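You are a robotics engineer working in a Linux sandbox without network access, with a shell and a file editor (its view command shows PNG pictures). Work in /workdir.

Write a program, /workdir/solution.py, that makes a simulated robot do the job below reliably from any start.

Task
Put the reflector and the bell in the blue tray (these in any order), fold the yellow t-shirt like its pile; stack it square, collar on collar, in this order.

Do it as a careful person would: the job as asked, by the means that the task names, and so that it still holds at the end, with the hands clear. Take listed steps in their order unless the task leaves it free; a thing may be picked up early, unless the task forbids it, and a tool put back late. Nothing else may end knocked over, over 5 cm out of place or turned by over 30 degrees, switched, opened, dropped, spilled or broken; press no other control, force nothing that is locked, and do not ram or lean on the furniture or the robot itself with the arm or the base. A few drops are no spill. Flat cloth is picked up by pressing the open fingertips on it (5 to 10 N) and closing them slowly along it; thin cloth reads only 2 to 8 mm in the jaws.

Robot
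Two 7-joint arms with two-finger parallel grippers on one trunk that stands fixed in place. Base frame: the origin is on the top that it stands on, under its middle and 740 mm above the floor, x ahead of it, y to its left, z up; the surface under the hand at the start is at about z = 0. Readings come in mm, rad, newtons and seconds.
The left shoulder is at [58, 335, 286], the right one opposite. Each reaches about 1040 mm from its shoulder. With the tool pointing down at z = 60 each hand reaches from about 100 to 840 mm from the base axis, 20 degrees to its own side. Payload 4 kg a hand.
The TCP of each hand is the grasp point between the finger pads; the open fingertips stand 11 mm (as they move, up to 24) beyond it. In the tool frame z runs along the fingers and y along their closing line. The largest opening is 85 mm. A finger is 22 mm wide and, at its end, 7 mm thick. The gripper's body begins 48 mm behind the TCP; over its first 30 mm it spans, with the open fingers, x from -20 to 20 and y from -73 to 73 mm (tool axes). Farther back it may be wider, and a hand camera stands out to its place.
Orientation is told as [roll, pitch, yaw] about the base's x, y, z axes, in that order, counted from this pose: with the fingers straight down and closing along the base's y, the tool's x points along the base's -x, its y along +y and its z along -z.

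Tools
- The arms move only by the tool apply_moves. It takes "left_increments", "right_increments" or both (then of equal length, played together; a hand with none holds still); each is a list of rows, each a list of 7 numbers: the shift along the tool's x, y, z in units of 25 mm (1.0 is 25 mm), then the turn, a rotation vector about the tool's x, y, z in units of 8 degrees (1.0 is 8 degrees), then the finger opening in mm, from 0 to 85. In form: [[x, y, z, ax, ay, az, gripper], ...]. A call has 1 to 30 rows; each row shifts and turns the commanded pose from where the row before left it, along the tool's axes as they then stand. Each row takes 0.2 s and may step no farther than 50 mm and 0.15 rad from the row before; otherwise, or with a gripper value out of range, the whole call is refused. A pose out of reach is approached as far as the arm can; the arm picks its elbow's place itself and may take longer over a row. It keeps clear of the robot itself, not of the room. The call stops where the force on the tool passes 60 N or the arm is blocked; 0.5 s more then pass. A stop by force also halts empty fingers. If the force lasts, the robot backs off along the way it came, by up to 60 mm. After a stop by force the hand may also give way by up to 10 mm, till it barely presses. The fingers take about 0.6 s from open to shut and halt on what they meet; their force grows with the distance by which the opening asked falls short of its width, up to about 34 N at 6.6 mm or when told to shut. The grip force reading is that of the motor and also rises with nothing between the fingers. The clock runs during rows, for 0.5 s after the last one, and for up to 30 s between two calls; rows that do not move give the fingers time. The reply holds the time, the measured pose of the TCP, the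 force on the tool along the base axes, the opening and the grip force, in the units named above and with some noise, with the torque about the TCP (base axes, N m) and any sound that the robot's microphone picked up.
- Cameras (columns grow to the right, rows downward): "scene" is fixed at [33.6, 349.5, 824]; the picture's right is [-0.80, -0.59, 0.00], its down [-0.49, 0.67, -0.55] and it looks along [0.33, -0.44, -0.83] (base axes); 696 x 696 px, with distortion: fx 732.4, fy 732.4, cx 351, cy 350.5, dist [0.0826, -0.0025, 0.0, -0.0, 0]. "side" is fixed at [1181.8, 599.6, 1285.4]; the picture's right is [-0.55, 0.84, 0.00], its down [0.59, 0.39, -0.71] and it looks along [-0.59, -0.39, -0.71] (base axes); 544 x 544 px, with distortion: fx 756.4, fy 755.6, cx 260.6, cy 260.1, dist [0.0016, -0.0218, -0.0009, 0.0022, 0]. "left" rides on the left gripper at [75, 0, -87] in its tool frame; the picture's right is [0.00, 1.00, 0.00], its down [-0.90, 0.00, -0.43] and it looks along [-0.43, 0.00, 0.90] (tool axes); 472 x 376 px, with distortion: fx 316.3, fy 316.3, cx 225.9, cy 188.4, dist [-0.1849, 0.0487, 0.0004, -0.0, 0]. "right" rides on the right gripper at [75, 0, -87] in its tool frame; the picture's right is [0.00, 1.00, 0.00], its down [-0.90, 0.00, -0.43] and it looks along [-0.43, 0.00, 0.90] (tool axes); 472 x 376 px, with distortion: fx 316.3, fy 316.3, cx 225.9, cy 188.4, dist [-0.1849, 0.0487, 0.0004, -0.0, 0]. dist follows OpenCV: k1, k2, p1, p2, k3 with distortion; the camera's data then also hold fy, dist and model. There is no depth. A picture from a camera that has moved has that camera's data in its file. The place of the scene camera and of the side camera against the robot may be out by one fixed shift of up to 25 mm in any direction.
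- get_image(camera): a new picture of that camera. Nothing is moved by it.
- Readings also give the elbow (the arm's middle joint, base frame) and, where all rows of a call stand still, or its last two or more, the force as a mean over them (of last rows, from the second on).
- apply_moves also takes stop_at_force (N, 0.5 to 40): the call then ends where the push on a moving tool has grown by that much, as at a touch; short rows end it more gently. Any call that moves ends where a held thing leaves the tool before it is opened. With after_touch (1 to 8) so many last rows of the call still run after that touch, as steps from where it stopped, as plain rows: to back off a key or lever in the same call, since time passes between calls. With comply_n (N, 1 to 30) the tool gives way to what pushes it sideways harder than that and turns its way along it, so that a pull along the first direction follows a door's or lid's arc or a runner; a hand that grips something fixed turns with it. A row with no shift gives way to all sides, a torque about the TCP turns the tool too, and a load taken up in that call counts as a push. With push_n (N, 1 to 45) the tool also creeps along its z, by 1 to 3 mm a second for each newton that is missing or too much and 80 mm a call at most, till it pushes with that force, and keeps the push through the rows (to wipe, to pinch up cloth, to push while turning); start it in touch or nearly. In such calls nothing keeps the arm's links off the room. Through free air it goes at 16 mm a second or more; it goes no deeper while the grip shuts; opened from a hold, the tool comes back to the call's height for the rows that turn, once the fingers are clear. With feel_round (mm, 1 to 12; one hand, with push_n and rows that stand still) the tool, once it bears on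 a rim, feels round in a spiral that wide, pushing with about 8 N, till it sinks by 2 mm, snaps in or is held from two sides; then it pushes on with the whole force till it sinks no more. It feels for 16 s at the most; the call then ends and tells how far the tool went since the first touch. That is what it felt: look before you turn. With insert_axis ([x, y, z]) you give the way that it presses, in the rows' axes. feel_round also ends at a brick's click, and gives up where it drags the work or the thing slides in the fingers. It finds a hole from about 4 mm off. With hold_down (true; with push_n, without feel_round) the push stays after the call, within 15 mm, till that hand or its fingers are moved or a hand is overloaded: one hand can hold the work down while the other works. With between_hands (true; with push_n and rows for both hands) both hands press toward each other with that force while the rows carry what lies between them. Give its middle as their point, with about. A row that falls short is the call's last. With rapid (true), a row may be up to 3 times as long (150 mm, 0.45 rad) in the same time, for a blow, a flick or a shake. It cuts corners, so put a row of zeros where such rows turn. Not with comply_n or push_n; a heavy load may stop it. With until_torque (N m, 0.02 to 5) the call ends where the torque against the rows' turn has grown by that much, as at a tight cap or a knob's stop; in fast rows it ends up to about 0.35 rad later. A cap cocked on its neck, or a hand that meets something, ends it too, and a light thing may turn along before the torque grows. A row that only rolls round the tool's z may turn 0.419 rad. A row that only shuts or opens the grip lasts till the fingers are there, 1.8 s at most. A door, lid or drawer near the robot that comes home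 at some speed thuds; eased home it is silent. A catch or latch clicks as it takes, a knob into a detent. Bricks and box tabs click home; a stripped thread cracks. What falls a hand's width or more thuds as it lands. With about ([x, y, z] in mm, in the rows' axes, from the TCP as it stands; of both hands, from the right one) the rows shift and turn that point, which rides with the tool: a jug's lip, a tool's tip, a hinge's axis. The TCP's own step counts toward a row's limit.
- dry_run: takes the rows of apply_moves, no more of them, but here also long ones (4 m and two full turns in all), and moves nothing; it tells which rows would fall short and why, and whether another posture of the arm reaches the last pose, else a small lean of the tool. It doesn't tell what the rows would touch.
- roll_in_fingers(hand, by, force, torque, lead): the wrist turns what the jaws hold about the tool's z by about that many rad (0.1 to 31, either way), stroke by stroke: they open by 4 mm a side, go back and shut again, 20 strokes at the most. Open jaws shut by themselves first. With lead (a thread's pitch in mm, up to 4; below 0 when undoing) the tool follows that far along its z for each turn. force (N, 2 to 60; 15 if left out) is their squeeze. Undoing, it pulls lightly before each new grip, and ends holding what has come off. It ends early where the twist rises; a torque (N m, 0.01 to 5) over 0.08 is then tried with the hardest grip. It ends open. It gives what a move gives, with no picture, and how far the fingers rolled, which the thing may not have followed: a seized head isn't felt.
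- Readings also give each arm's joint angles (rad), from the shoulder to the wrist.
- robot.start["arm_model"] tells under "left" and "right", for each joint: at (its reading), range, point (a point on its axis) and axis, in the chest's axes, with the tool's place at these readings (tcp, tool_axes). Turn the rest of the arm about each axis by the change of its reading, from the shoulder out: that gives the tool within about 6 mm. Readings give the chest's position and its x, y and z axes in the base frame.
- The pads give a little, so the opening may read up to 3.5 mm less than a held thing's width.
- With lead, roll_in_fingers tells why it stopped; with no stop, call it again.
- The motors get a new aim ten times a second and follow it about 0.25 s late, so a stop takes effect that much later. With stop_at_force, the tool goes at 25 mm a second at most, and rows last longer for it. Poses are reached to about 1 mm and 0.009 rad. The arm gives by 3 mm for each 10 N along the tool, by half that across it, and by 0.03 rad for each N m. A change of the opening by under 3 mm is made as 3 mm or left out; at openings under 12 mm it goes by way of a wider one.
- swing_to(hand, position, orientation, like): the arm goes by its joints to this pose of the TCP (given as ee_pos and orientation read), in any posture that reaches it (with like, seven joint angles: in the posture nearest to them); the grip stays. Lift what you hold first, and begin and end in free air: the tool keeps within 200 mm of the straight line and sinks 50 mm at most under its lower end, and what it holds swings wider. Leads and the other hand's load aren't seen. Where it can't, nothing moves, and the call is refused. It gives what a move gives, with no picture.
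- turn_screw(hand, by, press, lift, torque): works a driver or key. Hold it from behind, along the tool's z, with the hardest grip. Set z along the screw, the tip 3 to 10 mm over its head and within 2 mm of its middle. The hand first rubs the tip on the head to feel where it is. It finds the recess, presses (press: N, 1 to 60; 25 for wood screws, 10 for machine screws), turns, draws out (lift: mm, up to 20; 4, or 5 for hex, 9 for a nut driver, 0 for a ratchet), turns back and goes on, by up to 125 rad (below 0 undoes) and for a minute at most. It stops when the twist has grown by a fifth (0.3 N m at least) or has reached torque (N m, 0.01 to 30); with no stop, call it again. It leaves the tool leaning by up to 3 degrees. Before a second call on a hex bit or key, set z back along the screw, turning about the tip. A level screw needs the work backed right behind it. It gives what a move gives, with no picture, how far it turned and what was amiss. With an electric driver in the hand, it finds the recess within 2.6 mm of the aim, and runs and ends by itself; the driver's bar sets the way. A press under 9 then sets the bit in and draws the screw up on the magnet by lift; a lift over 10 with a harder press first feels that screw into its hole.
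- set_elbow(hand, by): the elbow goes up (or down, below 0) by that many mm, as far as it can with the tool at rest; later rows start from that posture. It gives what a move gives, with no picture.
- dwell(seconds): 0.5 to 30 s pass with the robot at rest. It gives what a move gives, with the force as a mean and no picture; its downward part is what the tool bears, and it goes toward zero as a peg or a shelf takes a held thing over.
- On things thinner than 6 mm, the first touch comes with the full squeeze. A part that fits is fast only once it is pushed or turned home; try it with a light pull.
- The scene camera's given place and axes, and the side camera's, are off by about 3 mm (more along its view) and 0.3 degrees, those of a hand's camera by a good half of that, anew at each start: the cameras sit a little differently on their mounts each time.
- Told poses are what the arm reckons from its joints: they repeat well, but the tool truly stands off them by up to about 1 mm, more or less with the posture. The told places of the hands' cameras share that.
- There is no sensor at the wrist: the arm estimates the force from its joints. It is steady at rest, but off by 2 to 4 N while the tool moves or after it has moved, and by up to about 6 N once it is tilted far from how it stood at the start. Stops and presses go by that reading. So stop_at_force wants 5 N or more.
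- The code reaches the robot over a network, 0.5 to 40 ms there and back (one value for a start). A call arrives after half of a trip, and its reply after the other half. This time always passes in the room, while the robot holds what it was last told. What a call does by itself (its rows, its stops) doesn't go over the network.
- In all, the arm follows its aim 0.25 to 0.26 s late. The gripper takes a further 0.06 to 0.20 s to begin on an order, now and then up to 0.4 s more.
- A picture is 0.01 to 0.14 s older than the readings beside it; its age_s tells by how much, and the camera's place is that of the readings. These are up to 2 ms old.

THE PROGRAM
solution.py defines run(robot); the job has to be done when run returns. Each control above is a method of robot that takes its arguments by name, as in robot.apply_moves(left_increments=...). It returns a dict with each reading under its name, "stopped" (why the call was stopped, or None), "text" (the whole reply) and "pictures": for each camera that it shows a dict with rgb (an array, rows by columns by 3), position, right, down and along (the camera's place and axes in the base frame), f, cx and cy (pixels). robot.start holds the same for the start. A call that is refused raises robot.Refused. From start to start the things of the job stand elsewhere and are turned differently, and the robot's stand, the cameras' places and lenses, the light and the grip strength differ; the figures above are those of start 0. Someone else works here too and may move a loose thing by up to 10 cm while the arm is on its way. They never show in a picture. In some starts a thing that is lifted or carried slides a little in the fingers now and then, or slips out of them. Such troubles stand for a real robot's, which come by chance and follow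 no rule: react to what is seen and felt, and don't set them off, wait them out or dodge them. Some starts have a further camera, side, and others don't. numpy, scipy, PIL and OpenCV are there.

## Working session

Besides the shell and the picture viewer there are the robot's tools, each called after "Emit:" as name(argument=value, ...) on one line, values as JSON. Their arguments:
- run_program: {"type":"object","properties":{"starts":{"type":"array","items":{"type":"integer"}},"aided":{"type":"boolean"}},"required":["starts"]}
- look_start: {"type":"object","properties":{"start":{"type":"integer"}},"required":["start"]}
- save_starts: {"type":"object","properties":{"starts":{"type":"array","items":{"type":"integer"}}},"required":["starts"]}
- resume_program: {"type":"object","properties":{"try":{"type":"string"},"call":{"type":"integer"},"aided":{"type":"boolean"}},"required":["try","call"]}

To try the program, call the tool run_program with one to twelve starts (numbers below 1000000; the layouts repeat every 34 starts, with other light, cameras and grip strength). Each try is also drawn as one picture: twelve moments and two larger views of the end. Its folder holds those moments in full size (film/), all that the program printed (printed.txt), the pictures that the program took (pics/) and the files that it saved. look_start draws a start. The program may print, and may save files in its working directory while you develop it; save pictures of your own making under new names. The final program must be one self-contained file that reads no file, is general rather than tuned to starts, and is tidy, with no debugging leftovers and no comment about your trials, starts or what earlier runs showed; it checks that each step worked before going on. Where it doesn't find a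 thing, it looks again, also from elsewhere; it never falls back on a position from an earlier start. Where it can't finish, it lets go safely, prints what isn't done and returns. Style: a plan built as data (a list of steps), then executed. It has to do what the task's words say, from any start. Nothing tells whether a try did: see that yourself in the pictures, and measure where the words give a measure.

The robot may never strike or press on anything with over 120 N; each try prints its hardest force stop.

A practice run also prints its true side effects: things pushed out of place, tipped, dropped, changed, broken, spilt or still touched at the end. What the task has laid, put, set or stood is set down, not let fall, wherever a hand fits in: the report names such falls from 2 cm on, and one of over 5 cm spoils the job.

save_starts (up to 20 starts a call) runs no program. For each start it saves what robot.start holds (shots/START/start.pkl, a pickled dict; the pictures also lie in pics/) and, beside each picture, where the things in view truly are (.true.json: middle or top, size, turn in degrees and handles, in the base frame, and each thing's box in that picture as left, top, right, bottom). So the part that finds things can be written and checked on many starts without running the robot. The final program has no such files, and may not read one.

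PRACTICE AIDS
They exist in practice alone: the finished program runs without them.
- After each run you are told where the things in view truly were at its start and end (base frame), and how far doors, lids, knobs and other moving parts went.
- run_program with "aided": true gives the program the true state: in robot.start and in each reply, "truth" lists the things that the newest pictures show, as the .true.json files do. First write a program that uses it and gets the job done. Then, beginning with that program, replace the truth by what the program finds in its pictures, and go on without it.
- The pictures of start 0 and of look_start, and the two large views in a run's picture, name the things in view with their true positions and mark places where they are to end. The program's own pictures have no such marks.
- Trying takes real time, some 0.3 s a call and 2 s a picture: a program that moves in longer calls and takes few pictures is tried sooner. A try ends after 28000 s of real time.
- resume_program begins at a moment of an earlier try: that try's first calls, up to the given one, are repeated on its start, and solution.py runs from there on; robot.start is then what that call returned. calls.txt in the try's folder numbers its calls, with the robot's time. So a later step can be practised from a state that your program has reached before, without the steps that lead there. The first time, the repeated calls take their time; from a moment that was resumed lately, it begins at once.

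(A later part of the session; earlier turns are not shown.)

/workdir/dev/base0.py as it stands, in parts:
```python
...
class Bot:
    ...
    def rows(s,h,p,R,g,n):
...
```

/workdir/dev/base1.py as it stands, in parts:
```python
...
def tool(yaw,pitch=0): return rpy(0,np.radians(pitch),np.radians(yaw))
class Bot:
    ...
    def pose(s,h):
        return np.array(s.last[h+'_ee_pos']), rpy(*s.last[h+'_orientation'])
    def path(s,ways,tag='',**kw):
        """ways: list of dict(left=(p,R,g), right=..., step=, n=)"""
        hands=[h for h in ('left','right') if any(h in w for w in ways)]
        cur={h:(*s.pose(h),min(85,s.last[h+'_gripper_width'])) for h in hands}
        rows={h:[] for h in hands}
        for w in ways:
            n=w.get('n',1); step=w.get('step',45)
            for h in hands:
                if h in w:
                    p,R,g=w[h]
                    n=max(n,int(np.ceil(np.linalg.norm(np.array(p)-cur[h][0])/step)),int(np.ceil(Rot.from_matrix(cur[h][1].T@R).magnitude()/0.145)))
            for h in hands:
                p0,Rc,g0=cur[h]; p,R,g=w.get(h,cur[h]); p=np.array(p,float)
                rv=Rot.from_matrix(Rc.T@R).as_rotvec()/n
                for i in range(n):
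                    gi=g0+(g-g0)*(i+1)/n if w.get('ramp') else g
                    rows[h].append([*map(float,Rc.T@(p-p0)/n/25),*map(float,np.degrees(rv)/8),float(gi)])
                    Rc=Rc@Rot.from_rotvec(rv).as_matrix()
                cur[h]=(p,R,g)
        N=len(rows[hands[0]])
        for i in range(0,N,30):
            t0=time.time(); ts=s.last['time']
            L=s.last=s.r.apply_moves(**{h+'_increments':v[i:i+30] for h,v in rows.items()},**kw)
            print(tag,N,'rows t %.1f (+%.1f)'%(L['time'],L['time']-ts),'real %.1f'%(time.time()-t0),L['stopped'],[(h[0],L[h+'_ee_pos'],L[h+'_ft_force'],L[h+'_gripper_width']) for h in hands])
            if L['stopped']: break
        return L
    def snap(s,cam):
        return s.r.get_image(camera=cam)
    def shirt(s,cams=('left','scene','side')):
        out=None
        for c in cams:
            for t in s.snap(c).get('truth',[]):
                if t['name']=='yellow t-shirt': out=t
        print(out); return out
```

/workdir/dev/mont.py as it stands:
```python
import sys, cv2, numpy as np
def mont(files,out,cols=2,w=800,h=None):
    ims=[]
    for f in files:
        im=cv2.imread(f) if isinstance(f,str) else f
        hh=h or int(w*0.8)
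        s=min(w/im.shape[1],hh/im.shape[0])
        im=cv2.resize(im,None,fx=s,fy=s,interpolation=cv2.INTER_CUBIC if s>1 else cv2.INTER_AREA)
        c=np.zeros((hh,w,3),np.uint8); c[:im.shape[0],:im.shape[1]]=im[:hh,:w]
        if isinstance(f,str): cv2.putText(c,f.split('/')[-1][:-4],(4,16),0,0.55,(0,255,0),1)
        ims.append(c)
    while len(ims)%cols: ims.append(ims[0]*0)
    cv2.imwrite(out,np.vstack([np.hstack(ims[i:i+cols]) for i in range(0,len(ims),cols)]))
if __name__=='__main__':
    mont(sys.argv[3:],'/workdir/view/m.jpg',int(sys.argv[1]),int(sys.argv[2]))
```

```bash
cd /workdir; R=runs/005_start14; head -14 $R/printed.txt | cut -c1-330; python3 dev/mont.py 3 500 $(ls $R/pics/*.png | tail -n +5 | head -6)
```

```text
wall 1798399841.3046048
over 18 rows t 3.8 (+3.8) real 5.0 None [('l', [390.4, 112.8, 178.2], [-1.0, 0.1, 0.1], 35.7), ('r', [519.5, -66.1, 179.5], [-1.4, -0.3, 0.7], 36.0)]
down 7 rows t 4.5 (+0.7) real 1.1 None [('l', [386.6, 118.1, 144.2], [-1.2, -0.3, 1.0], 35.7), ('r', [520.8, -66.1, 177.8], [-0.1, -0.6, 1.6], 36.0)]
shut 6 rows t 5.8 (+1.3) real 1.7 None [('l', [385.0, 122.1, 120.8], [-1.5, -0.7, -0.3], 28.9), ('r', [521.1, -65.3, 173.0], [-1.1, -0.6, 0.2], 29.2)]
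lift 12 rows t 7.0 (+1.2) real 2.5 None [('l', [373.0, 134.3, 119.9], [-1.3, 0.0, 0.0], 0.0), ('r', [522.6, -65.4, 171.8], [-0.8, 0.4, 0.3], 0.0)]
{'name': 'yellow t-shirt', 'centre': [456.0, 58.0, 32.0], 'corners': [[346.0, 40.0, 2.0], [560.0, -7.0, 3.0], [556.0, 95.0, 10.0], [372.0, 151.0, 11.0]], 'top_z': 110.0, 'own_corners': [[535.0, 97.0, 2.0], [471.0, 60.0, 2.0], [378.0, 134.0, 1.0], [537.0, 8.0, 1.0]], 'lies_open': 0.21, 'neck': [366.0, 49.0, 2.0]}
lay 22 rows t 11.8 (+4.8) real 6.9 None [('l', [283.1, 260.2, 43.3], [-0.3, -0.1, 0.0], 0.0), ('r', [279.0, -138.6, 41.0], [-0.4, -0.4, 0.2], 0.0)]
look 11 rows t 14.5 (+2.7) real 2.6 None [('l', [329.8, 118.7, 399.3], [0.3, -0.4, -0.3], 85.3), ('r', [299.4, -331.4, 299.0], [-1.0, -0.2, -0.4], 85.3)]
{'name': 'yellow t-shirt', 'centre': [456.0, 58.0, 32.0], 'corners': [[346.0, 40.0, 2.0], [560.0, -7.0, 3.0], [556.0, 95.0, 10.0], [372.0, 151.0, 11.0]], 'top_z': 110.0, 'own_corners': [[535.0, 97.0, 2.0], [471.0, 60.0, 2.0], [378.0, 134.0, 1.0], [537.0, 8.0, 1.0]], 'lies_open': 0.21, 'neck': [366.0, 49.0, 2.0]}
aside 11 rows t 17.3 (+2.8) real 2.2 None [('l', [400.2, 219.5, 249.5], [-0.9, -0.5, -1.2], 35.7)]
over 11 rows t 22.6 (+5.3) real 4.3 None [('l', [541.6, 114.2, 140.8], [0.5, 41.5, -1.4], 35.7), ('r', [466.1, 12.6, 152.0], [-1.7, -41.1, 0.6], 36.4)]
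down 6 rows t 23.4 (+0.8) real 2.0 stopped in row 2 (left hand): the force on the tool passed its limit at 82 N (the readings are from after the stop) (hand on the other arm); the commanded pose is now the measured one [('l', [536.9, 91.8, 150.1], [-3.7, -3.6, -2.3], 35.7), ('r', [465.9, 12.2, 165.3], [-1.1, -0.8, 3.9], 36.4)]
shut 6 rows t 24.8 (+1.4) real 9.2 stopped in row 5 (left hand): the arm was blocked (hand on the other arm); the commanded pose is now the measured one [('l', [545.7, 126.3, 69.1], [-0.9, 0.8, -1.0], 0.0), ('r', [473.2, 18.2, 80.4], [-0.5, -0.7, 1.8], 2.0)]
lift2 12 rows t 25.7 (+0.9) real 10.3 None [('l', [545.2, 125.6, 64.1], [8.6, 49.8, -0.2], 0.0), ('r', [471.1, 28.0, 75.3], [-11.3, -49.9, -0.2], 2.0)]
```

View /workdir/view/m.jpg

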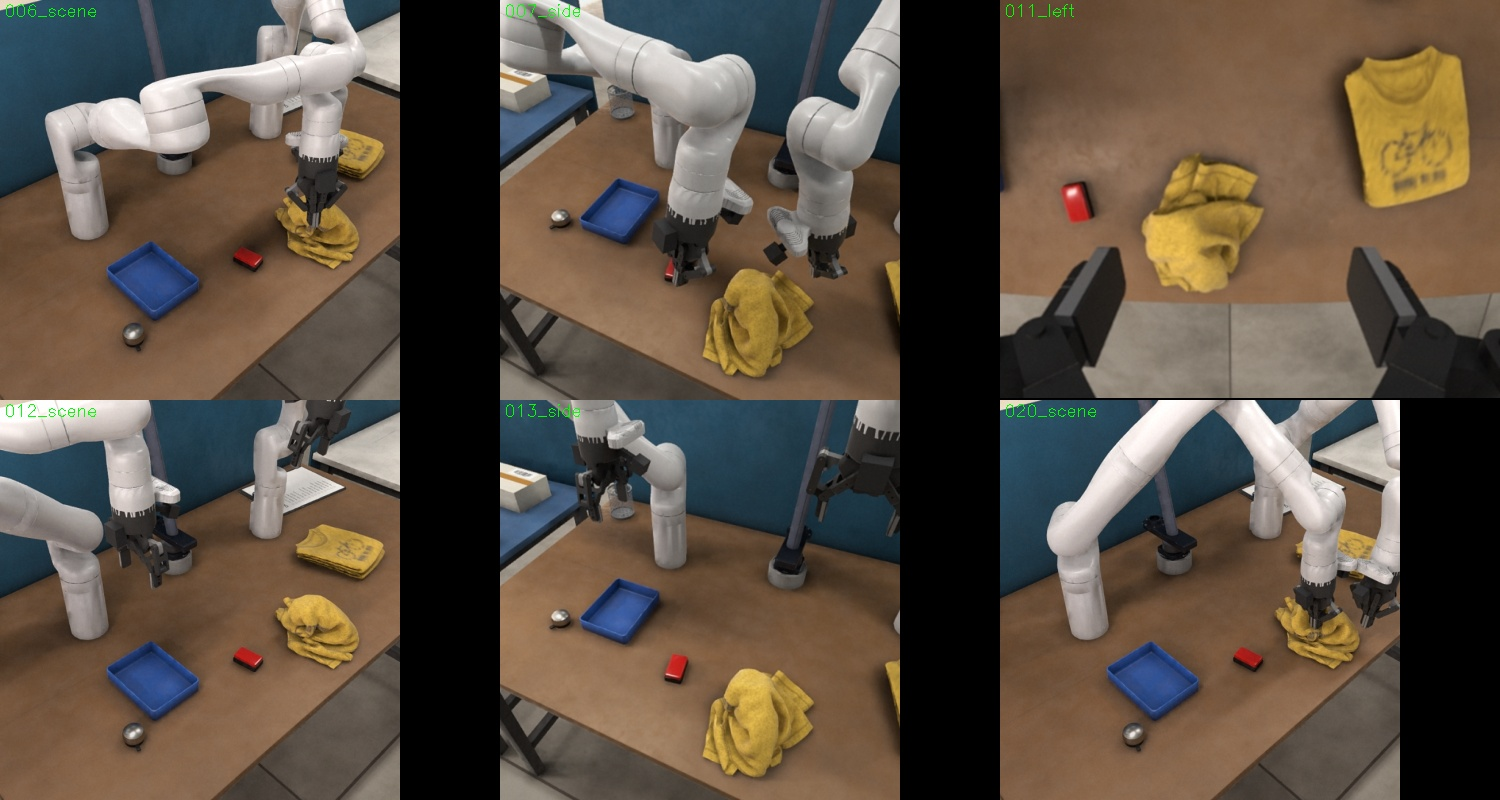

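```bash
cd /workdir; cat > dev/e4.py <<'E'
def run(robot):
    b=Bot(robot)
    b.path([dict(left=([420,300,250],tool(180),40),right=([420,-300,250],tool(-180),40))],'pre')
    print(b.last['text'])
    def dry(tag,ways):
        hands=[h for h in ('left','right') if any(h in w for w in ways)]
        cur={h:b.pose(h) for h in hands}; rows={h+'_increments':[] for h in hands}
        for w in ways:
            for h in hands:
                p0,Rc=cur[h]; p,R=w.get(h,cur[h]); p=np.array(p,float)
                rows[h+'_increments'].append([*map(float,Rc.T@(p-p0)/25),*map(float,np.degrees(Rot.from_matrix(Rc.T@R).as_rotvec())/8),20.])
                cur[h]=(p,R)
        t0=time.time()
        try: r=robot.dry_run(**rows)
        except robot.Refused as e: print(tag,'REFUSED',e); return
        print('##',tag,'%.1fs'%(time.time()-t0),{k:v for k,v in r.items() if k!='text'},r['text'][:700])
    for name,yl,yr,p in [('inner',90,-90,0),('inner15',90,-90,15),('outer',270,-270,0),('outer15',270,-270,-15),('far',180,-180,0),('mixed',90,-270,0)]:
        dry(name,[dict(left=([420,d/2,250],tool(yl,p)),right=([420,-d/2,250],tool(yr,p))) for d in [500,320,300,280,260,240,220,200,180,160,140,120,100]])
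    for p in (0,-15,-30,-45):
        dry('near %d'%p,[dict(left=([x,330,30],tool(180,p))) for x in [400,320,300,280,260,240,220,200,180,160,140,120]])
    for p in (0,20,40):
        dry('far %d'%p,[dict(right=([300,y,40],tool(-110,p))) for y in [0,300,340,380,420,460,500,540,580,620]])
    for p in (0,-20):
        dry('pole %d'%p,[dict(left=([x,0,30],tool(180,p))) for x in [400,200,180,160,140,120,100,80,60]])
    dry('cross',[dict(left=([200,y,30],tool(120))) for y in [0,-100,-150,-200,-250,-300,-350,-400]])
    try:
        r=b.path([dict(left=([420,60,250],tool(180),40),right=([420,-60,250],tool(-180),40))],'close'); print(r['text'])
    except robot.Refused as e: print(e)
E
cat dev/base1.py dev/e4.py > solution.py
```

```text
(no output)
```

Emit:
run_program(starts=[14,0])

```text
start 14: the program ran to its end; ended at 7 s after 18 calls; force stops 0; side effects: none; picture: runs/006_start14/film.png
truly, at the start (base frame, mm): reflector middle [413.0, -133.0, 12.0], turned 10.0 degrees; club tray top [315.0, -335.0, 4.0], turned 90.0 degrees; bell middle [407.0, -455.0, 18.0], turned -19.0 degrees; yellow t-shirt middle [456.0, 58.0, 32.0], its own corners (two of the hem, then the upper outer ends) [[535.0, 97.0, 2.0], [471.0, 60.0, 2.0], [378.0, 134.0, 1.0], [537.0, 8.0, 1.0]], the middle of its top edge [366.0, 49.0, 2.0], 21% lying open; blue tray middle [315.0, -335.0, 18.0], turned 90.0 degrees
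truly, at the end (base frame, mm): reflector middle [413.0, -133.0, 12.0], turned 10.0 degrees; club tray top [315.0, -335.0, 4.0], turned 90.0 degrees; bell middle [407.0, -455.0, 18.0], turned -19.0 degrees; yellow t-shirt middle [456.0, 58.0, 32.0], its own corners (two of the hem, then the upper outer ends) [[535.0, 97.0, 2.0], [471.0, 60.0, 2.0], [378.0, 134.0, 1.0], [537.0, 8.0, 1.0]], the middle of its top edge [366.0, 49.0, 2.0], 21% lying open; blue tray middle [315.0, -335.0, 18.0], turned 90.0 degrees; folded yellow t-shirt middle [292.0, 375.0, 31.0], turned 104.0 degrees; folded yellow t-shirt middle [290.0, 377.0, 10.0], turned 101.0 degrees
ad; no clear posture reaches the last pose from here)
## far 40 0.9s {'stopped': None, 'right hand would fall short': 'row 1, 2, 3, 4, 5, 6, 7, 8, 9, 10 (row 1: joint 1, 4 at its end (1 is at the shoulder); short by 122.0 mm and 0.436 rad; no clear posture reaches the last pose from here)', 'pictures': {}} right hand would fall short: row 1, 2, 3, 4, 5, 6, 7, 8, 9, 10 (row 1: joint 1, 4 at its end (1 is at the shoulder); short by 122.0 mm and 0.436 rad; no clear posture reaches the last pose from here)
## pole 0 1.2s {'stopped': None, 'left hand would fall short': "row 9 (row 9: the arm would meet the robot's body; short by 10.0 mm and 0.0 rad; no clear posture reaches the last pose from here)", 'pictures': {}} left hand would fall short: row 9 (row 9: the arm would meet the robot's body; short by 10.0 mm and 0.0 rad; no clear posture reaches the last pose from here)
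## pole -20 1.2s {'stopped': None, 'every row is in reach': '', 'pictures': {}} every row is in reach
## cross 1.2s {'stopped': None, 'left hand would fall short': 'row 8 (row 8: joint 4 at its end (1 is at the shoulder); short by 9.0 mm and 0.0 rad; no clear posture reaches the last pose from here; it does with the tool turned by [-0.244, 0.07, 0.0] rad about the base axes)', 'pictures': {}} left hand would fall short: row 8 (row 8: joint 4 at its end (1 is at the shoulder); short by 9.0 mm and 0.0 rad; no clear posture reaches the last pose from here; it does with the tool turned by [-0.244, 0.07, 0.0] rad about the base axes)
close 6 rows t 7.2 (+2.2) real 2.4 None [('l', [421.3, 66.0, 248.0], [0.0, 14.2, -2.4], 39.1), ('r', [421.5, -64.9, 248.5], [-0.5, -15.0, 2.6], 40.1)]
time: 7.2
left_ee_pos: [421.3, 66.0, 248.0]
left_orientation: [0.012, 0.001, -3.134]
left_ft_force: [0.0, 14.2, -2.4]
left_torque: [-1.21, -0.06, 0.06]
left_gripper_width: 39.1
left_grasp_force: 0.1
left_joint angles: [0.782, 0.377, 0.229, 1.59, -0.101, 1.18, -0.539]
left_elbow: [175.2, 223.8, 676.9]
right_ee_pos: [421.5, -64.9, 248.5]
right_orientation: [-0.021, 0.003, 3.135]
right_ft_force: [-0.5, -15.0, 2.6]
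right_torque: [1.34, -0.03, 0.41]
right_gripper_width: 40.1
right_grasp_force: 0.0
right_joint angles: [3.019, -0.578, 2.019, 1.616, 0.531, 1.271, -1.094]
right_elbow: [285.0, -343.1, 641.0]
left joints allow a turn about the tool's z of: [4.712, -3.491]
right joints allow a turn about the tool's z of: [1.92, -4.712]
chest position: [0.0, 0.2, 285.7]
chest axes: [[1.0, 0.0, 0.0], [0.0, 1.0, 0.0], [0.0, 0.0, 1.0]]

start 0: the program ran to its end; ended at 7 s after 18 calls; force stops 0; side effects: none; picture: runs/006_start0/film.png
truly, at the start (base frame, mm): reflector middle [486.0, -156.0, 12.0], turned 15.0 degrees; club tray top [343.0, -188.0, 4.0], turned -16.0 degrees; bell middle [414.0, -30.0, 18.0], turned 163.0 degrees; yellow t-shirt middle [275.0, 180.0, 32.0], its own corners (two of the hem, then the upper outer ends) [[363.0, 180.0, 2.0], [289.0, 175.0, 2.0], [238.0, 282.0, 1.0], [326.0, 99.0, 1.0]], the middle of its top edge [190.0, 211.0, 2.0], 21% lying open; blue tray middle [343.0, -188.0, 18.0], turned -16.0 degrees
truly, at the end (base frame, mm): reflector middle [486.0, -156.0, 12.0], turned 15.0 degrees; club tray top [343.0, -188.0, 4.0], turned -16.0 degrees; bell middle [414.0, -30.0, 18.0], turned 163.0 degrees; yellow t-shirt middle [275.0, 180.0, 32.0], its own corners (two of the hem, then the upper outer ends) [[363.0, 180.0, 2.0], [289.0, 175.0, 2.0], [238.0, 282.0, 1.0], [326.0, 99.0, 1.0]], the middle of its top edge [190.0, 211.0, 2.0], 21% lying open; blue tray middle [343.0, -188.0, 18.0], turned -16.0 degrees
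 is at the shoulder); short by 22.0 mm and 0.0 rad; no clear posture reaches the last pose from here)
## far 40 1.3s {'stopped': None, 'right hand would fall short': 'row 1, 9, 10 (row 1: joint 4 at its end (1 is at the shoulder); short by 95.0 mm and 0.349 rad; no clear posture reaches the last pose from here)', 'pictures': {}} right hand would fall short: row 1, 9, 10 (row 1: joint 4 at its end (1 is at the shoulder); short by 95.0 mm and 0.349 rad; no clear posture reaches the last pose from here)
## pole 0 1.2s {'stopped': None, 'left hand would fall short': "row 9 (row 9: the arm would meet the robot's body; short by 9.0 mm and 0.0 rad; no clear posture reaches the last pose from here)", 'pictures': {}} left hand would fall short: row 9 (row 9: the arm would meet the robot's body; short by 9.0 mm and 0.0 rad; no clear posture reaches the last pose from here)
## pole -20 1.1s {'stopped': None, 'every row is in reach': '', 'pictures': {}} every row is in reach
## cross 1.2s {'stopped': None, 'left hand would fall short': 'row 8 (row 8: joint 4 at its end (1 is at the shoulder); short by 9.0 mm and 0.0 rad; no clear posture reaches the last pose from here; it does with the tool turned by [-0.227, -0.122, 0.0] rad about the base axes)', 'pictures': {}} left hand would fall short: row 8 (row 8: joint 4 at its end (1 is at the shoulder); short by 9.0 mm and 0.0 rad; no clear posture reaches the last pose from here; it does with the tool turned by [-0.227, -0.122, 0.0] rad about the base axes)
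close 6 rows t 6.8 (+1.8) real 2.1 None [('l', [421.9, 66.2, 247.9], [-1.0, 13.2, -0.4], 40.5), ('r', [421.2, -66.4, 247.1], [0.7, -14.2, 0.3], 39.5)]
time: 6.8
left_ee_pos: [421.9, 66.2, 247.9]
left_orientation: [0.007, -0.004, -3.136]
left_ft_force: [-1.0, 13.2, -0.4]
left_torque: [-0.93, -0.12, 0.04]
left_gripper_width: 40.5
left_grasp_force: 0.1
left_joint angles: [0.258, 0.436, -0.536, 1.564, 0.225, 1.201, -0.841]
left_elbow: [231.1, 290.9, 667.9]
right_ee_pos: [421.2, -66.4, 247.1]
right_orientation: [-0.005, 0.002, 3.137]
right_ft_force: [0.7, -14.2, 0.3]
right_torque: [1.1, -0.04, 0.1]
right_gripper_width: 39.5
right_grasp_force: 0.1
right_joint angles: [0.421, 0.4, -0.295, 1.576, 0.119, 1.18, -0.745]
right_elbow: [210.1, -268.9, 674.0]
left joints allow a turn about the tool's z of: [4.712, -2.443]
right joints allow a turn about the tool's z of: [2.618, -4.712]
chest position: [-0.0, 0.1, 285.6]
chest axes: [[1.0, 0.0, 0.0], [0.0, 1.0, 0.0], [0.0, 0.0, 1.0]]
```

```bash
cd /workdir; grep -h wall runs/006*/printed.txt; R=runs/006_start0; grep -E "joint angles|^pre" $R/printed.txt | head -3; grep '##' $R/printed.txt | sed "s/{.*'pictures': {}}//" | cut -c1-420;  R=runs/006_start14; grep -E "joint angles|^pre" $R/printed.txt | head -3
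```

```text
wall 1798400143.1896684
wall 1798400143.820059
pre 22 rows t 5.0 (+5.0) real 5.6 None [('l', [419.6, 299.4, 249.7], [0.4, -0.7, -1.8], 40.8), ('r', [419.1, -299.8, 250.4], [-0.6, -1.0, -1.0], 40.5)]
left_joint angles: [-0.283, 0.218, -0.436, 1.831, 0.099, 1.115, -0.187]
right_joint angles: [-0.07, 0.195, -0.175, 1.836, 0.031, 1.114, -0.115]
## inner 1.2s  every row is in reach
## inner15 0.3s  every row is in reach
## outer 1.0s  every row is in reach
## outer15 0.3s  every row is in reach
## far 0.6s  every row is in reach
## mixed 1.1s  every row is in reach
## near 0 1.8s  left hand would fall short: row 4, 5, 6, 7, 8, 9, 10, 11, 12 (row 4: joint 4 at its end (1 is at the shoulder); short by 15.0 mm and 0.0 rad; no clear posture reaches the last pose from here)
## near -15 0.9s  left hand would fall short: row 8, 9, 10, 11, 12 (row 8: joint 4 at its end (1 is at the shoulder); short by 15.0 mm and 0.0 rad; no clear posture reaches the last pose from here)
## near -30 0.9s  left hand would fall short: row 11, 12 (row 11: joint 4 at its end (1 is at the shoulder); short by 4.0 mm and 0.0 rad; no clear posture reaches the last pose from here)
## near -45 1.0s  left hand would fall short: row 12 (row 12: the arm would meet the robot's body; short by 7.0 mm and 0.0 rad; no clear posture reaches the last pose from here)
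## far 0 1.4s  right hand would fall short: row 4, 5, 6, 7, 8, 9, 10 (row 4: joint 4 at its end (1 is at the shoulder); short by 16.0 mm and 0.0 rad; no clear posture reaches the last pose from here)
## far 20 1.6s  right hand would fall short: row 7, 8, 9, 10 (row 7: joint 4 at its end (1 is at the shoulder); short by 22.0 mm and 0.0 rad; no clear posture reaches the last pose from here)
## far 40 1.3s  right hand would fall short: row 1, 9, 10 (row 1: joint 4 at its end (1 is at the shoulder); short by 95.0 mm and 0.349 rad; no clear posture reaches the last pose from here)
## pole 0 1.2s  left hand would fall short: row 9 (row 9: the arm would meet the robot's body; short by 9.0 mm and 0.0 rad; no clear posture reaches the last pose from here)
## pole -20 1.1s  every row is in reach
## cross 1.2s  left hand would fall short: row 8 (row 8: joint 4 at its end (1 is at the shoulder); short by 9.0 mm and 0.0 rad; no clear posture reaches the last pose from here; it does with the tool turned by [-0.227, -0.122, 0.0] rad about the base axes)
pre 22 rows t 5.0 (+5.0) real 5.8 None [('l', [420.0, 300.4, 249.0], [-0.7, 0.9, -0.5], 39.4), ('r', [420.1, -300.2, 249.5], [-0.1, -0.1, 0.3], 40.1)]
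left_joint angles: [0.356, 0.192, 0.335, 1.852, -0.073, 1.112, 0.007]
right_joint angles: [2.47, -0.255, 2.283, 1.861, 0.211, 1.126, -0.26]
```

```bash
cd /workdir; python3 - <<'E'
import pickle, numpy as np
np.set_printoptions(precision=2,suppress=True,linewidth=200)
for s in range(34):
    d=pickle.load(open(f'shots/{s}/start.pkl','rb'))
    print(s,np.array(d['left_joint angles']),np.array(d['right_joint angles']),d['left_orientation'],d['right_orientation'], {c:(d['pictures'][c]['rgb'].shape[:2],d['pictures'][c]['f']) for c in ('left','scene')}, d['pictures']['left']['model'],d['pictures']['scene']['model'],d['pictures']['side']['model'])
E
```

```text
0 [-0.48  0.34 -1.17  1.47  0.31  1.54  2.46] [-0.2   0.32 -0.8   1.6   0.24  1.32  2.5 ] [0.0, 0.0, 0.0] [0.0, -0.002, 0.0] {'left': ((376, 472), 316.3), 'scene': ((696, 696), 732.4)} radial radial radial
1 [ 0.6   0.54 -0.22  0.95  0.11  1.66  2.37] [ 0.02  0.1   0.48  1.75 -0.04  1.3  -2.67] [0.0, 0.0, 0.0] [0.0, 0.0, 0.0] {'left': ((376, 472), 316.3), 'scene': ((696, 696), 733.1)} radial radial radial
2 [ 0.42  0.18 -0.28  1.51  0.05  1.46  2.44] [ 2.13 -0.5   1.33  1.68  0.48  1.59  2.32] [0.0, 0.002, 0.0] [0.002, -0.001, 0.002] {'left': ((376, 472), 316.3), 'scene': ((696, 696), 630.3)} radial radial radial
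3 [ 0.95  0.47  0.07  1.03 -0.03  1.64  2.25] [-0.46  0.37  0.38  1.34 -0.14  1.46 -2.31] [0.003, -0.002, 0.002] [0.0, 0.0, -0.002] {'left': ((376, 472), 316.3), 'scene': ((696, 696), 674.9)} radial radial radial
4 [-0.3   0.39 -0.69  1.53  0.25  1.32  2.72] [-0.11  0.33 -0.76  1.48  0.23  1.42  2.48] [0.0, 0.0, 0.002] [0.002, 0.0, 0.002] {'left': ((376, 472), 316.3), 'scene': ((696, 696), 737.3)} radial radial radial
5 [-0.03  0.33 -0.65  1.54  0.2   1.34  2.5 ] [-0.81  0.67 -1.54  1.62  0.67  1.52  2.38] [0.0, 0.0, 0.001] [0.0, 0.0, 0.0] {'left': ((376, 472), 316.3), 'scene': ((696, 696), 771.6)} radial radial radial
6 [ 0.79  0.59  0.1   0.84 -0.06  1.72  2.43] [-0.8   0.09  0.51  1.62 -0.04  1.45 -1.83] [0.0, 0.0, 0.0] [0.0, 0.0, 0.0] {'left': ((376, 472), 316.3), 'scene': ((696, 696), 628.0)} radial radial radial
7 [ 0.12  0.35 -0.52  1.49  0.18  1.34  2.49] [ 0.47  0.54  0.98  1.45 -0.45  1.38 -2.62] [0.0, 0.0, 0.0] [0.0, -0.002, 0.002] {'left': ((376, 472), 316.3), 'scene': ((696, 696), 806.9)} radial radial radial
8 [ 0.19  0.5  -0.75  1.15  0.34  1.61  2.28] [-0.85  0.62 -1.54  1.57  0.62  1.56  2.44] [0.0, -0.002, 0.0] [0.0, 0.0, 0.002] {'left': ((376, 472), 316.3), 'scene': ((696, 696), 794.6)} radial radial radial
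9 [ 0.77  0.55  0.11  0.91 -0.06  1.69  2.46] [ 1.92 -0.62  1.3   1.67  0.6   1.64  2.52] [-0.002, 0.0, 0.002] [0.0, -0.004, 0.002] {'left': ((376, 472), 316.3), 'scene': ((696, 696), 646.6)} radial radial radial
10 [ 0.08  0.33 -0.54  1.47  0.17  1.4   2.51] [ 2.06 -0.53  1.27  1.76  0.51  1.55  2.3 ] [0.0, 0.0, 0.002] [0.0, -0.002, 0.002] {'left': ((376, 472), 316.3), 'scene': ((696, 696), 914.6)} radial radial radial
11 [ 0.7   0.54 -0.02  0.92  0.01  1.68  2.42] [-0.24  0.33  0.49  1.47 -0.16  1.37 -2.4 ] [-0.002, 0.002, 0.0] [0.0, 0.0, 0.0] {'left': ((376, 472), 316.3), 'scene': ((696, 696), 920.7)} radial radial radial
12 [ 0.64  0.59 -0.24  0.85  0.13  1.71  2.33] [-0.79  0.08  0.52  1.58 -0.04  1.49 -1.84] [-0.002, -0.002, 0.0] [0.0, 0.0, 0.0] {'left': ((376, 472), 316.3), 'scene': ((696, 696), 622.2)} radial radial radial
13 [ 0.44  0.6   1.16  1.36 -0.54  1.52 -2.47] [ 0.36  0.4  -0.32  1.32  0.12  1.44  2.48] [0.0, -0.002, 0.0] [0.0, 0.002, 0.002] {'left': ((376, 472), 316.3), 'scene': ((696, 696), 715.3)} radial radial radial
14 [ 0.55  0.52 -0.28  0.97  0.14  1.67  2.36] [ 1.89 -0.62  1.28  1.66  0.59  1.66  2.53] [0.0, 0.0, 0.0] [0.0, 0.0, 0.0] {'left': ((376, 472), 316.3), 'scene': ((696, 696), 920.7)} radial radial radial
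15 [-0.09  0.35 -0.72  1.61  0.24  1.27  2.47] [-0.33  0.32 -0.99  1.46  0.27  1.5   2.48] [0.0, 0.0, 0.0] [0.001, -0.002, 0.0] {'left': ((376, 472), 316.3), 'scene': ((696, 696), 920.7)} radial radial radial
16 [ 0.05  0.43 -0.72  1.42  0.28  1.4   2.37] [-0.74  0.58 -1.43  1.5   0.57  1.55  2.47] [-0.002, 0.0, 0.0] [0.002, 0.0, 0.002] {'left': ((376, 472), 316.3), 'scene': ((696, 696), 627.3)} radial radial radial
17 [-0.73  0.49 -1.19  1.68  0.47  1.29  2.58] [ 0.28  0.45 -0.46  1.42  0.2   1.33  2.4 ] [0.0, -0.002, 0.001] [0.0, 0.0, 0.0] {'left': ((376, 472), 316.3), 'scene': ((696, 696), 593.3)} radial radial radial
18 [-0.69  0.28 -0.94  1.58  0.23  1.39  2.87] [ 0.64  0.28 -0.13  1.44  0.04  1.42  2.37] [0.002, 0.0, 0.0] [0.0, 0.0, 0.002] {'left': ((376, 472), 316.3), 'scene': ((696, 696), 723.9)} radial radial radial
19 [-0.09  0.41 -0.79  1.58  0.3   1.27  2.39] [-0.62  0.6  -1.39  1.42  0.59  1.59  2.42] [-0.002, 0.0, 0.003] [0.0, 0.0, 0.0] {'left': ((376, 472), 316.3), 'scene': ((696, 696), 920.7)} radial radial radial
20 [-0.09  0.39 -0.78  1.58  0.28  1.29  2.41] [-0.68  0.57 -1.35  1.51  0.56  1.5   2.46] [0.0, 0.0, 0.0] [0.0, -0.002, 0.0] {'left': ((376, 472), 316.3), 'scene': ((696, 696), 772.4)} radial radial radial
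21 [ 0.11  0.35 -0.52  1.53  0.18  1.31  2.49] [-0.75  0.68 -1.49  1.61  0.68  1.49  2.36] [0.0, 0.0, 0.0] [0.0, -0.001, 0.0] {'left': ((376, 472), 316.3), 'scene': ((696, 696), 624.6)} radial radial radial
22 [ 0.05  0.39 -0.62  1.55  0.24  1.28  2.43] [-0.62  0.6  -1.38  1.45  0.59  1.56  2.42] [0.0, 0.0, 0.0] [0.002, -0.002, 0.0] {'left': ((376, 472), 316.3), 'scene': ((696, 696), 589.1)} radial radial radial
23 [ 0.39  0.41 -0.32  1.16  0.12  1.6   2.46] [-0.77  0.72 -1.52  1.67  0.72  1.46  2.32] [0.0, 0.002, 0.0] [-0.002, -0.002, 0.004] {'left': ((376, 472), 316.3), 'scene': ((696, 696), 630.6)} radial radial radial
24 [ 0.15  0.31 -0.43  1.48  0.13  1.38  2.55] [-0.5   0.5  -1.12  1.44  0.45  1.48  2.53] [0.0, 0.0, 0.002] [0.0, -0.002, 0.0] {'left': ((376, 472), 316.3), 'scene': ((696, 696), 914.6)} radial radial radial
25 [-0.14  0.25 -0.63  1.66  0.15  1.28  2.62] [-0.45  0.54 -1.05  1.53  0.47  1.34  2.5 ] [0.0, 0.0, 0.001] [0.0, -0.002, 0.0] {'left': ((376, 472), 316.3), 'scene': ((696, 696), 920.7)} radial radial radial
26 [ 0.17  0.32 -0.46  1.38  0.14  1.47  2.52] [-0.78  0.59 -1.49  1.48  0.58  1.61  2.46] [0.0, 0.0, 0.002] [0.0, 0.0, -0.002] {'left': ((376, 472), 316.3), 'scene': ((696, 696), 844.0)} radial radial radial
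27 [ 0.3   0.62 -0.41  1.07  0.23  1.5   2.49] [ 1.86 -0.74  1.18  1.78  0.68  1.67  2.42] [0.0, 0.0, 0.0] [-0.002, 0.0, 0.002] {'left': ((376, 472), 316.3), 'scene': ((696, 696), 637.9)} radial radial radial
28 [ 0.77  0.59  0.05  0.83 -0.03  1.72  2.41] [-0.23  0.08  0.37  1.58 -0.03  1.49 -2.54] [0.0, 0.0, 0.0] [0.002, 0.0, 0.0] {'left': ((376, 472), 316.3), 'scene': ((696, 696), 904.5)} radial radial radial
29 [-0.06  0.21 -0.52  1.58  0.1   1.38  2.67] [-0.38  0.57 -1.09  1.41  0.5   1.46  2.44] [-0.004, 0.004, 0.005] [0.0, -0.002, 0.0] {'left': ((376, 472), 316.3), 'scene': ((696, 696), 920.7)} radial radial radial
30 [ 0.39  0.67 -0.33  1.02  0.2   1.49  2.47] [ 0.89  0.33  1.63  1.68 -0.33  1.49 -2.37] [0.002, 0.002, 0.0] [0.0, -0.002, 0.002] {'left': ((376, 472), 316.3), 'scene': ((696, 696), 677.8)} radial radial radial
31 [ 0.39  0.2  -0.34  1.52  0.07  1.43  2.41] [-0.14  0.36 -0.77  1.64  0.26  1.25  2.46] [0.0, 0.0, 0.0] [0.0, -0.002, 0.0] {'left': ((376, 472), 316.3), 'scene': ((696, 696), 697.9)} radial radial radial
32 [ 0.83  0.64  0.11  0.75 -0.07  1.76  2.39] [-0.12  0.27  0.58  1.56 -0.15  1.35 -2.43] [0.0, 0.0, 0.0] [0.0, 0.002, 0.0] {'left': ((376, 472), 316.3), 'scene': ((696, 696), 664.8)} radial radial radial
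33 [ 0.81  0.61  0.11  0.79 -0.06  1.74  2.41] [ 0.41  0.25  1.02  1.69 -0.22  1.32 -2.48] [0.0, 0.0, 0.002] [0.0, 0.0, -0.003] {'left': ((376, 472), 316.3), 'scene': ((696, 696), 534.5)} radial radial radial
```

```bash
cd /workdir; python3 - <<'E'
s=open('dev/base1.py').read()
s=s.replace("""            if L['stopped']: break
        return L""","""            if L['stopped']: break
        if not kw and (L['stopped'] or any(np.linalg.norm(s.pose(h)[0]-cur[h][0])>12 for h in hands)):
            print(L['text']); raise SystemExit
        return L
    def swing(s,h,p,yaw,pitch=0):
        sg=1 if h=='left' else -1
        az=np.arctan2(p[1]-sg*330,p[0]-60)
        q7=(np.pi+sg*(az-np.radians(yaw))+np.pi)%(2*np.pi)-np.pi
        t0=time.time()
        s.last=L=s.r.swing_to(hand=h,position=list(map(float,p)),orientation=[0.,float(np.radians(pitch)),float(np.radians((yaw+180)%360-180))],like=[float(-sg*az),.35,0.,1.5,0.,1.3,float(q7)])
        print('swing',L['time'],'real %.1f'%(time.time()-t0),L[h+'_ee_pos'],L[h+'_joint angles'])""")
open('dev/base1.py','w').write(s)
E
cat > dev/e3.py <<'E'
def run(robot):
  try: run1(robot)
  except SystemExit: pass
def run1(robot):
    b=Bot(robot)
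    T={t['name']:t for t in robot.start['truth']}['yellow t-shirt']
    A=np.array(T['own_corners'][2][:2]); B=np.array(T['own_corners'][3][:2]); C=np.array(T['centre'][:2])
    var={456:0,340:1,393:2,396:3}[int(C[0])]
    a=np.degrees(np.arctan2(*(A-B)[::-1]))-90
    u=(A-B)/np.linalg.norm(A-B)
    A=A+u*4; B=B-u*14
    def W(pl,pr,z,RL,RR,g,**k): return dict(left=([*pl,z],RL,g),right=([*pr,z],RR,g),**k)
    def pinch(A,B,RL,RR,g=36,z=25.5):
        b.path([W(A,B,140,RL,RR,g)],'over')
        b.path([W(A,B,40,RL,RR,g),W(A,B,z,RL,RR,g,n=2),W(A,B,z,RL,RR,g)],'down')
        b.path([W(A,B,z+.5,RL,RR,0,n=5,ramp=True),W(A,B,z+.5,RL,RR,0)],'shut')
    RL=tool(a+90,12); RR=tool(a-90,12)
    b.swing('right',[450,-300,280],-90); b.swing('left',[450,330,280],110)
    pinch(A,B,RL,RR)
    yc=[60,140,20,100][var]
    L9,R9=tool(90),tool(-90)
    b.path([W(A+u*20,B-u*20,120,RL,RR,0),W((480,yc+160),(480,yc-160),250,L9,R9,0),W((540,yc+200),(540,yc-200),330,L9,R9,0)],'lift')
    b.shirt(('side',))
    def V(x,z,p=0,g=0,w=200,yaw=90,**k):
        tl=Rot.from_euler('y',p,degrees=True).as_matrix()
        return W((x,yc+w),(x,yc-w),z,tl@tool(yaw),tl@tool(-yaw),g,**k)
    b.path([V(530,280),V(280,40,10),V(260,32,10),V(260,32,10,40,n=2),V(280,120,10,40,210)],'lay')
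    b.path([dict(left=([420,yc+60,380],tool(180,-10),85),right=([450,-330,300],tool(-90),85))],'look')
    T=b.shirt()
    H=sorted([np.array(p[:2]) for p in T['own_corners'][:2]],key=lambda p:-p[1])
    yaw=[90,180,90,180][var]
    b.path([dict(left=([450,yc+160,250],tool(yaw),36))],'aside')
    pinch(H[0],H[1],tool(yaw),tool(-yaw))
    w=np.linalg.norm(H[0]-H[1])/2-(2 if yaw==90 else 8)
    k=dict(w=w,yaw=yaw)
    b.path([W(H[0],H[1],60,tool(yaw),tool(-yaw),0),V(450,250,**k),V(430,440,-10,**k),],'lift2')
    b.shirt(('scene','side'))
    if var<2: b.path([V(560,470,-25,**k),V(600,420,-25,**k),V(400,220,0,**k),V(250,80,15,**k),V(170,34,22,**k),V(170,34,22,40,n=2,**k),V(200,130,22,40,**k)],'lay2')
    else: b.path([V(520,380,-10,**k),V(540,240,0,**k),V(500,80,0,**k),V(300,50,10,**k),V(170,34,22,**k),V(170,34,22,40,n=2,**k),V(200,130,22,40,**k)],'lay2')
    b.path([dict(left=([420,yc+60,380],tool(180,-10),85),right=([450,-330,300],tool(-90),85))],'look')
    b.shirt()
    b.path([dict(left=([380,yc,330],tool(180,25),85))],'look'); b.snap('left')
    print('wall',time.time())
E
cat dev/base1.py dev/e3.py > solution.py
```

```text
(no output)
```

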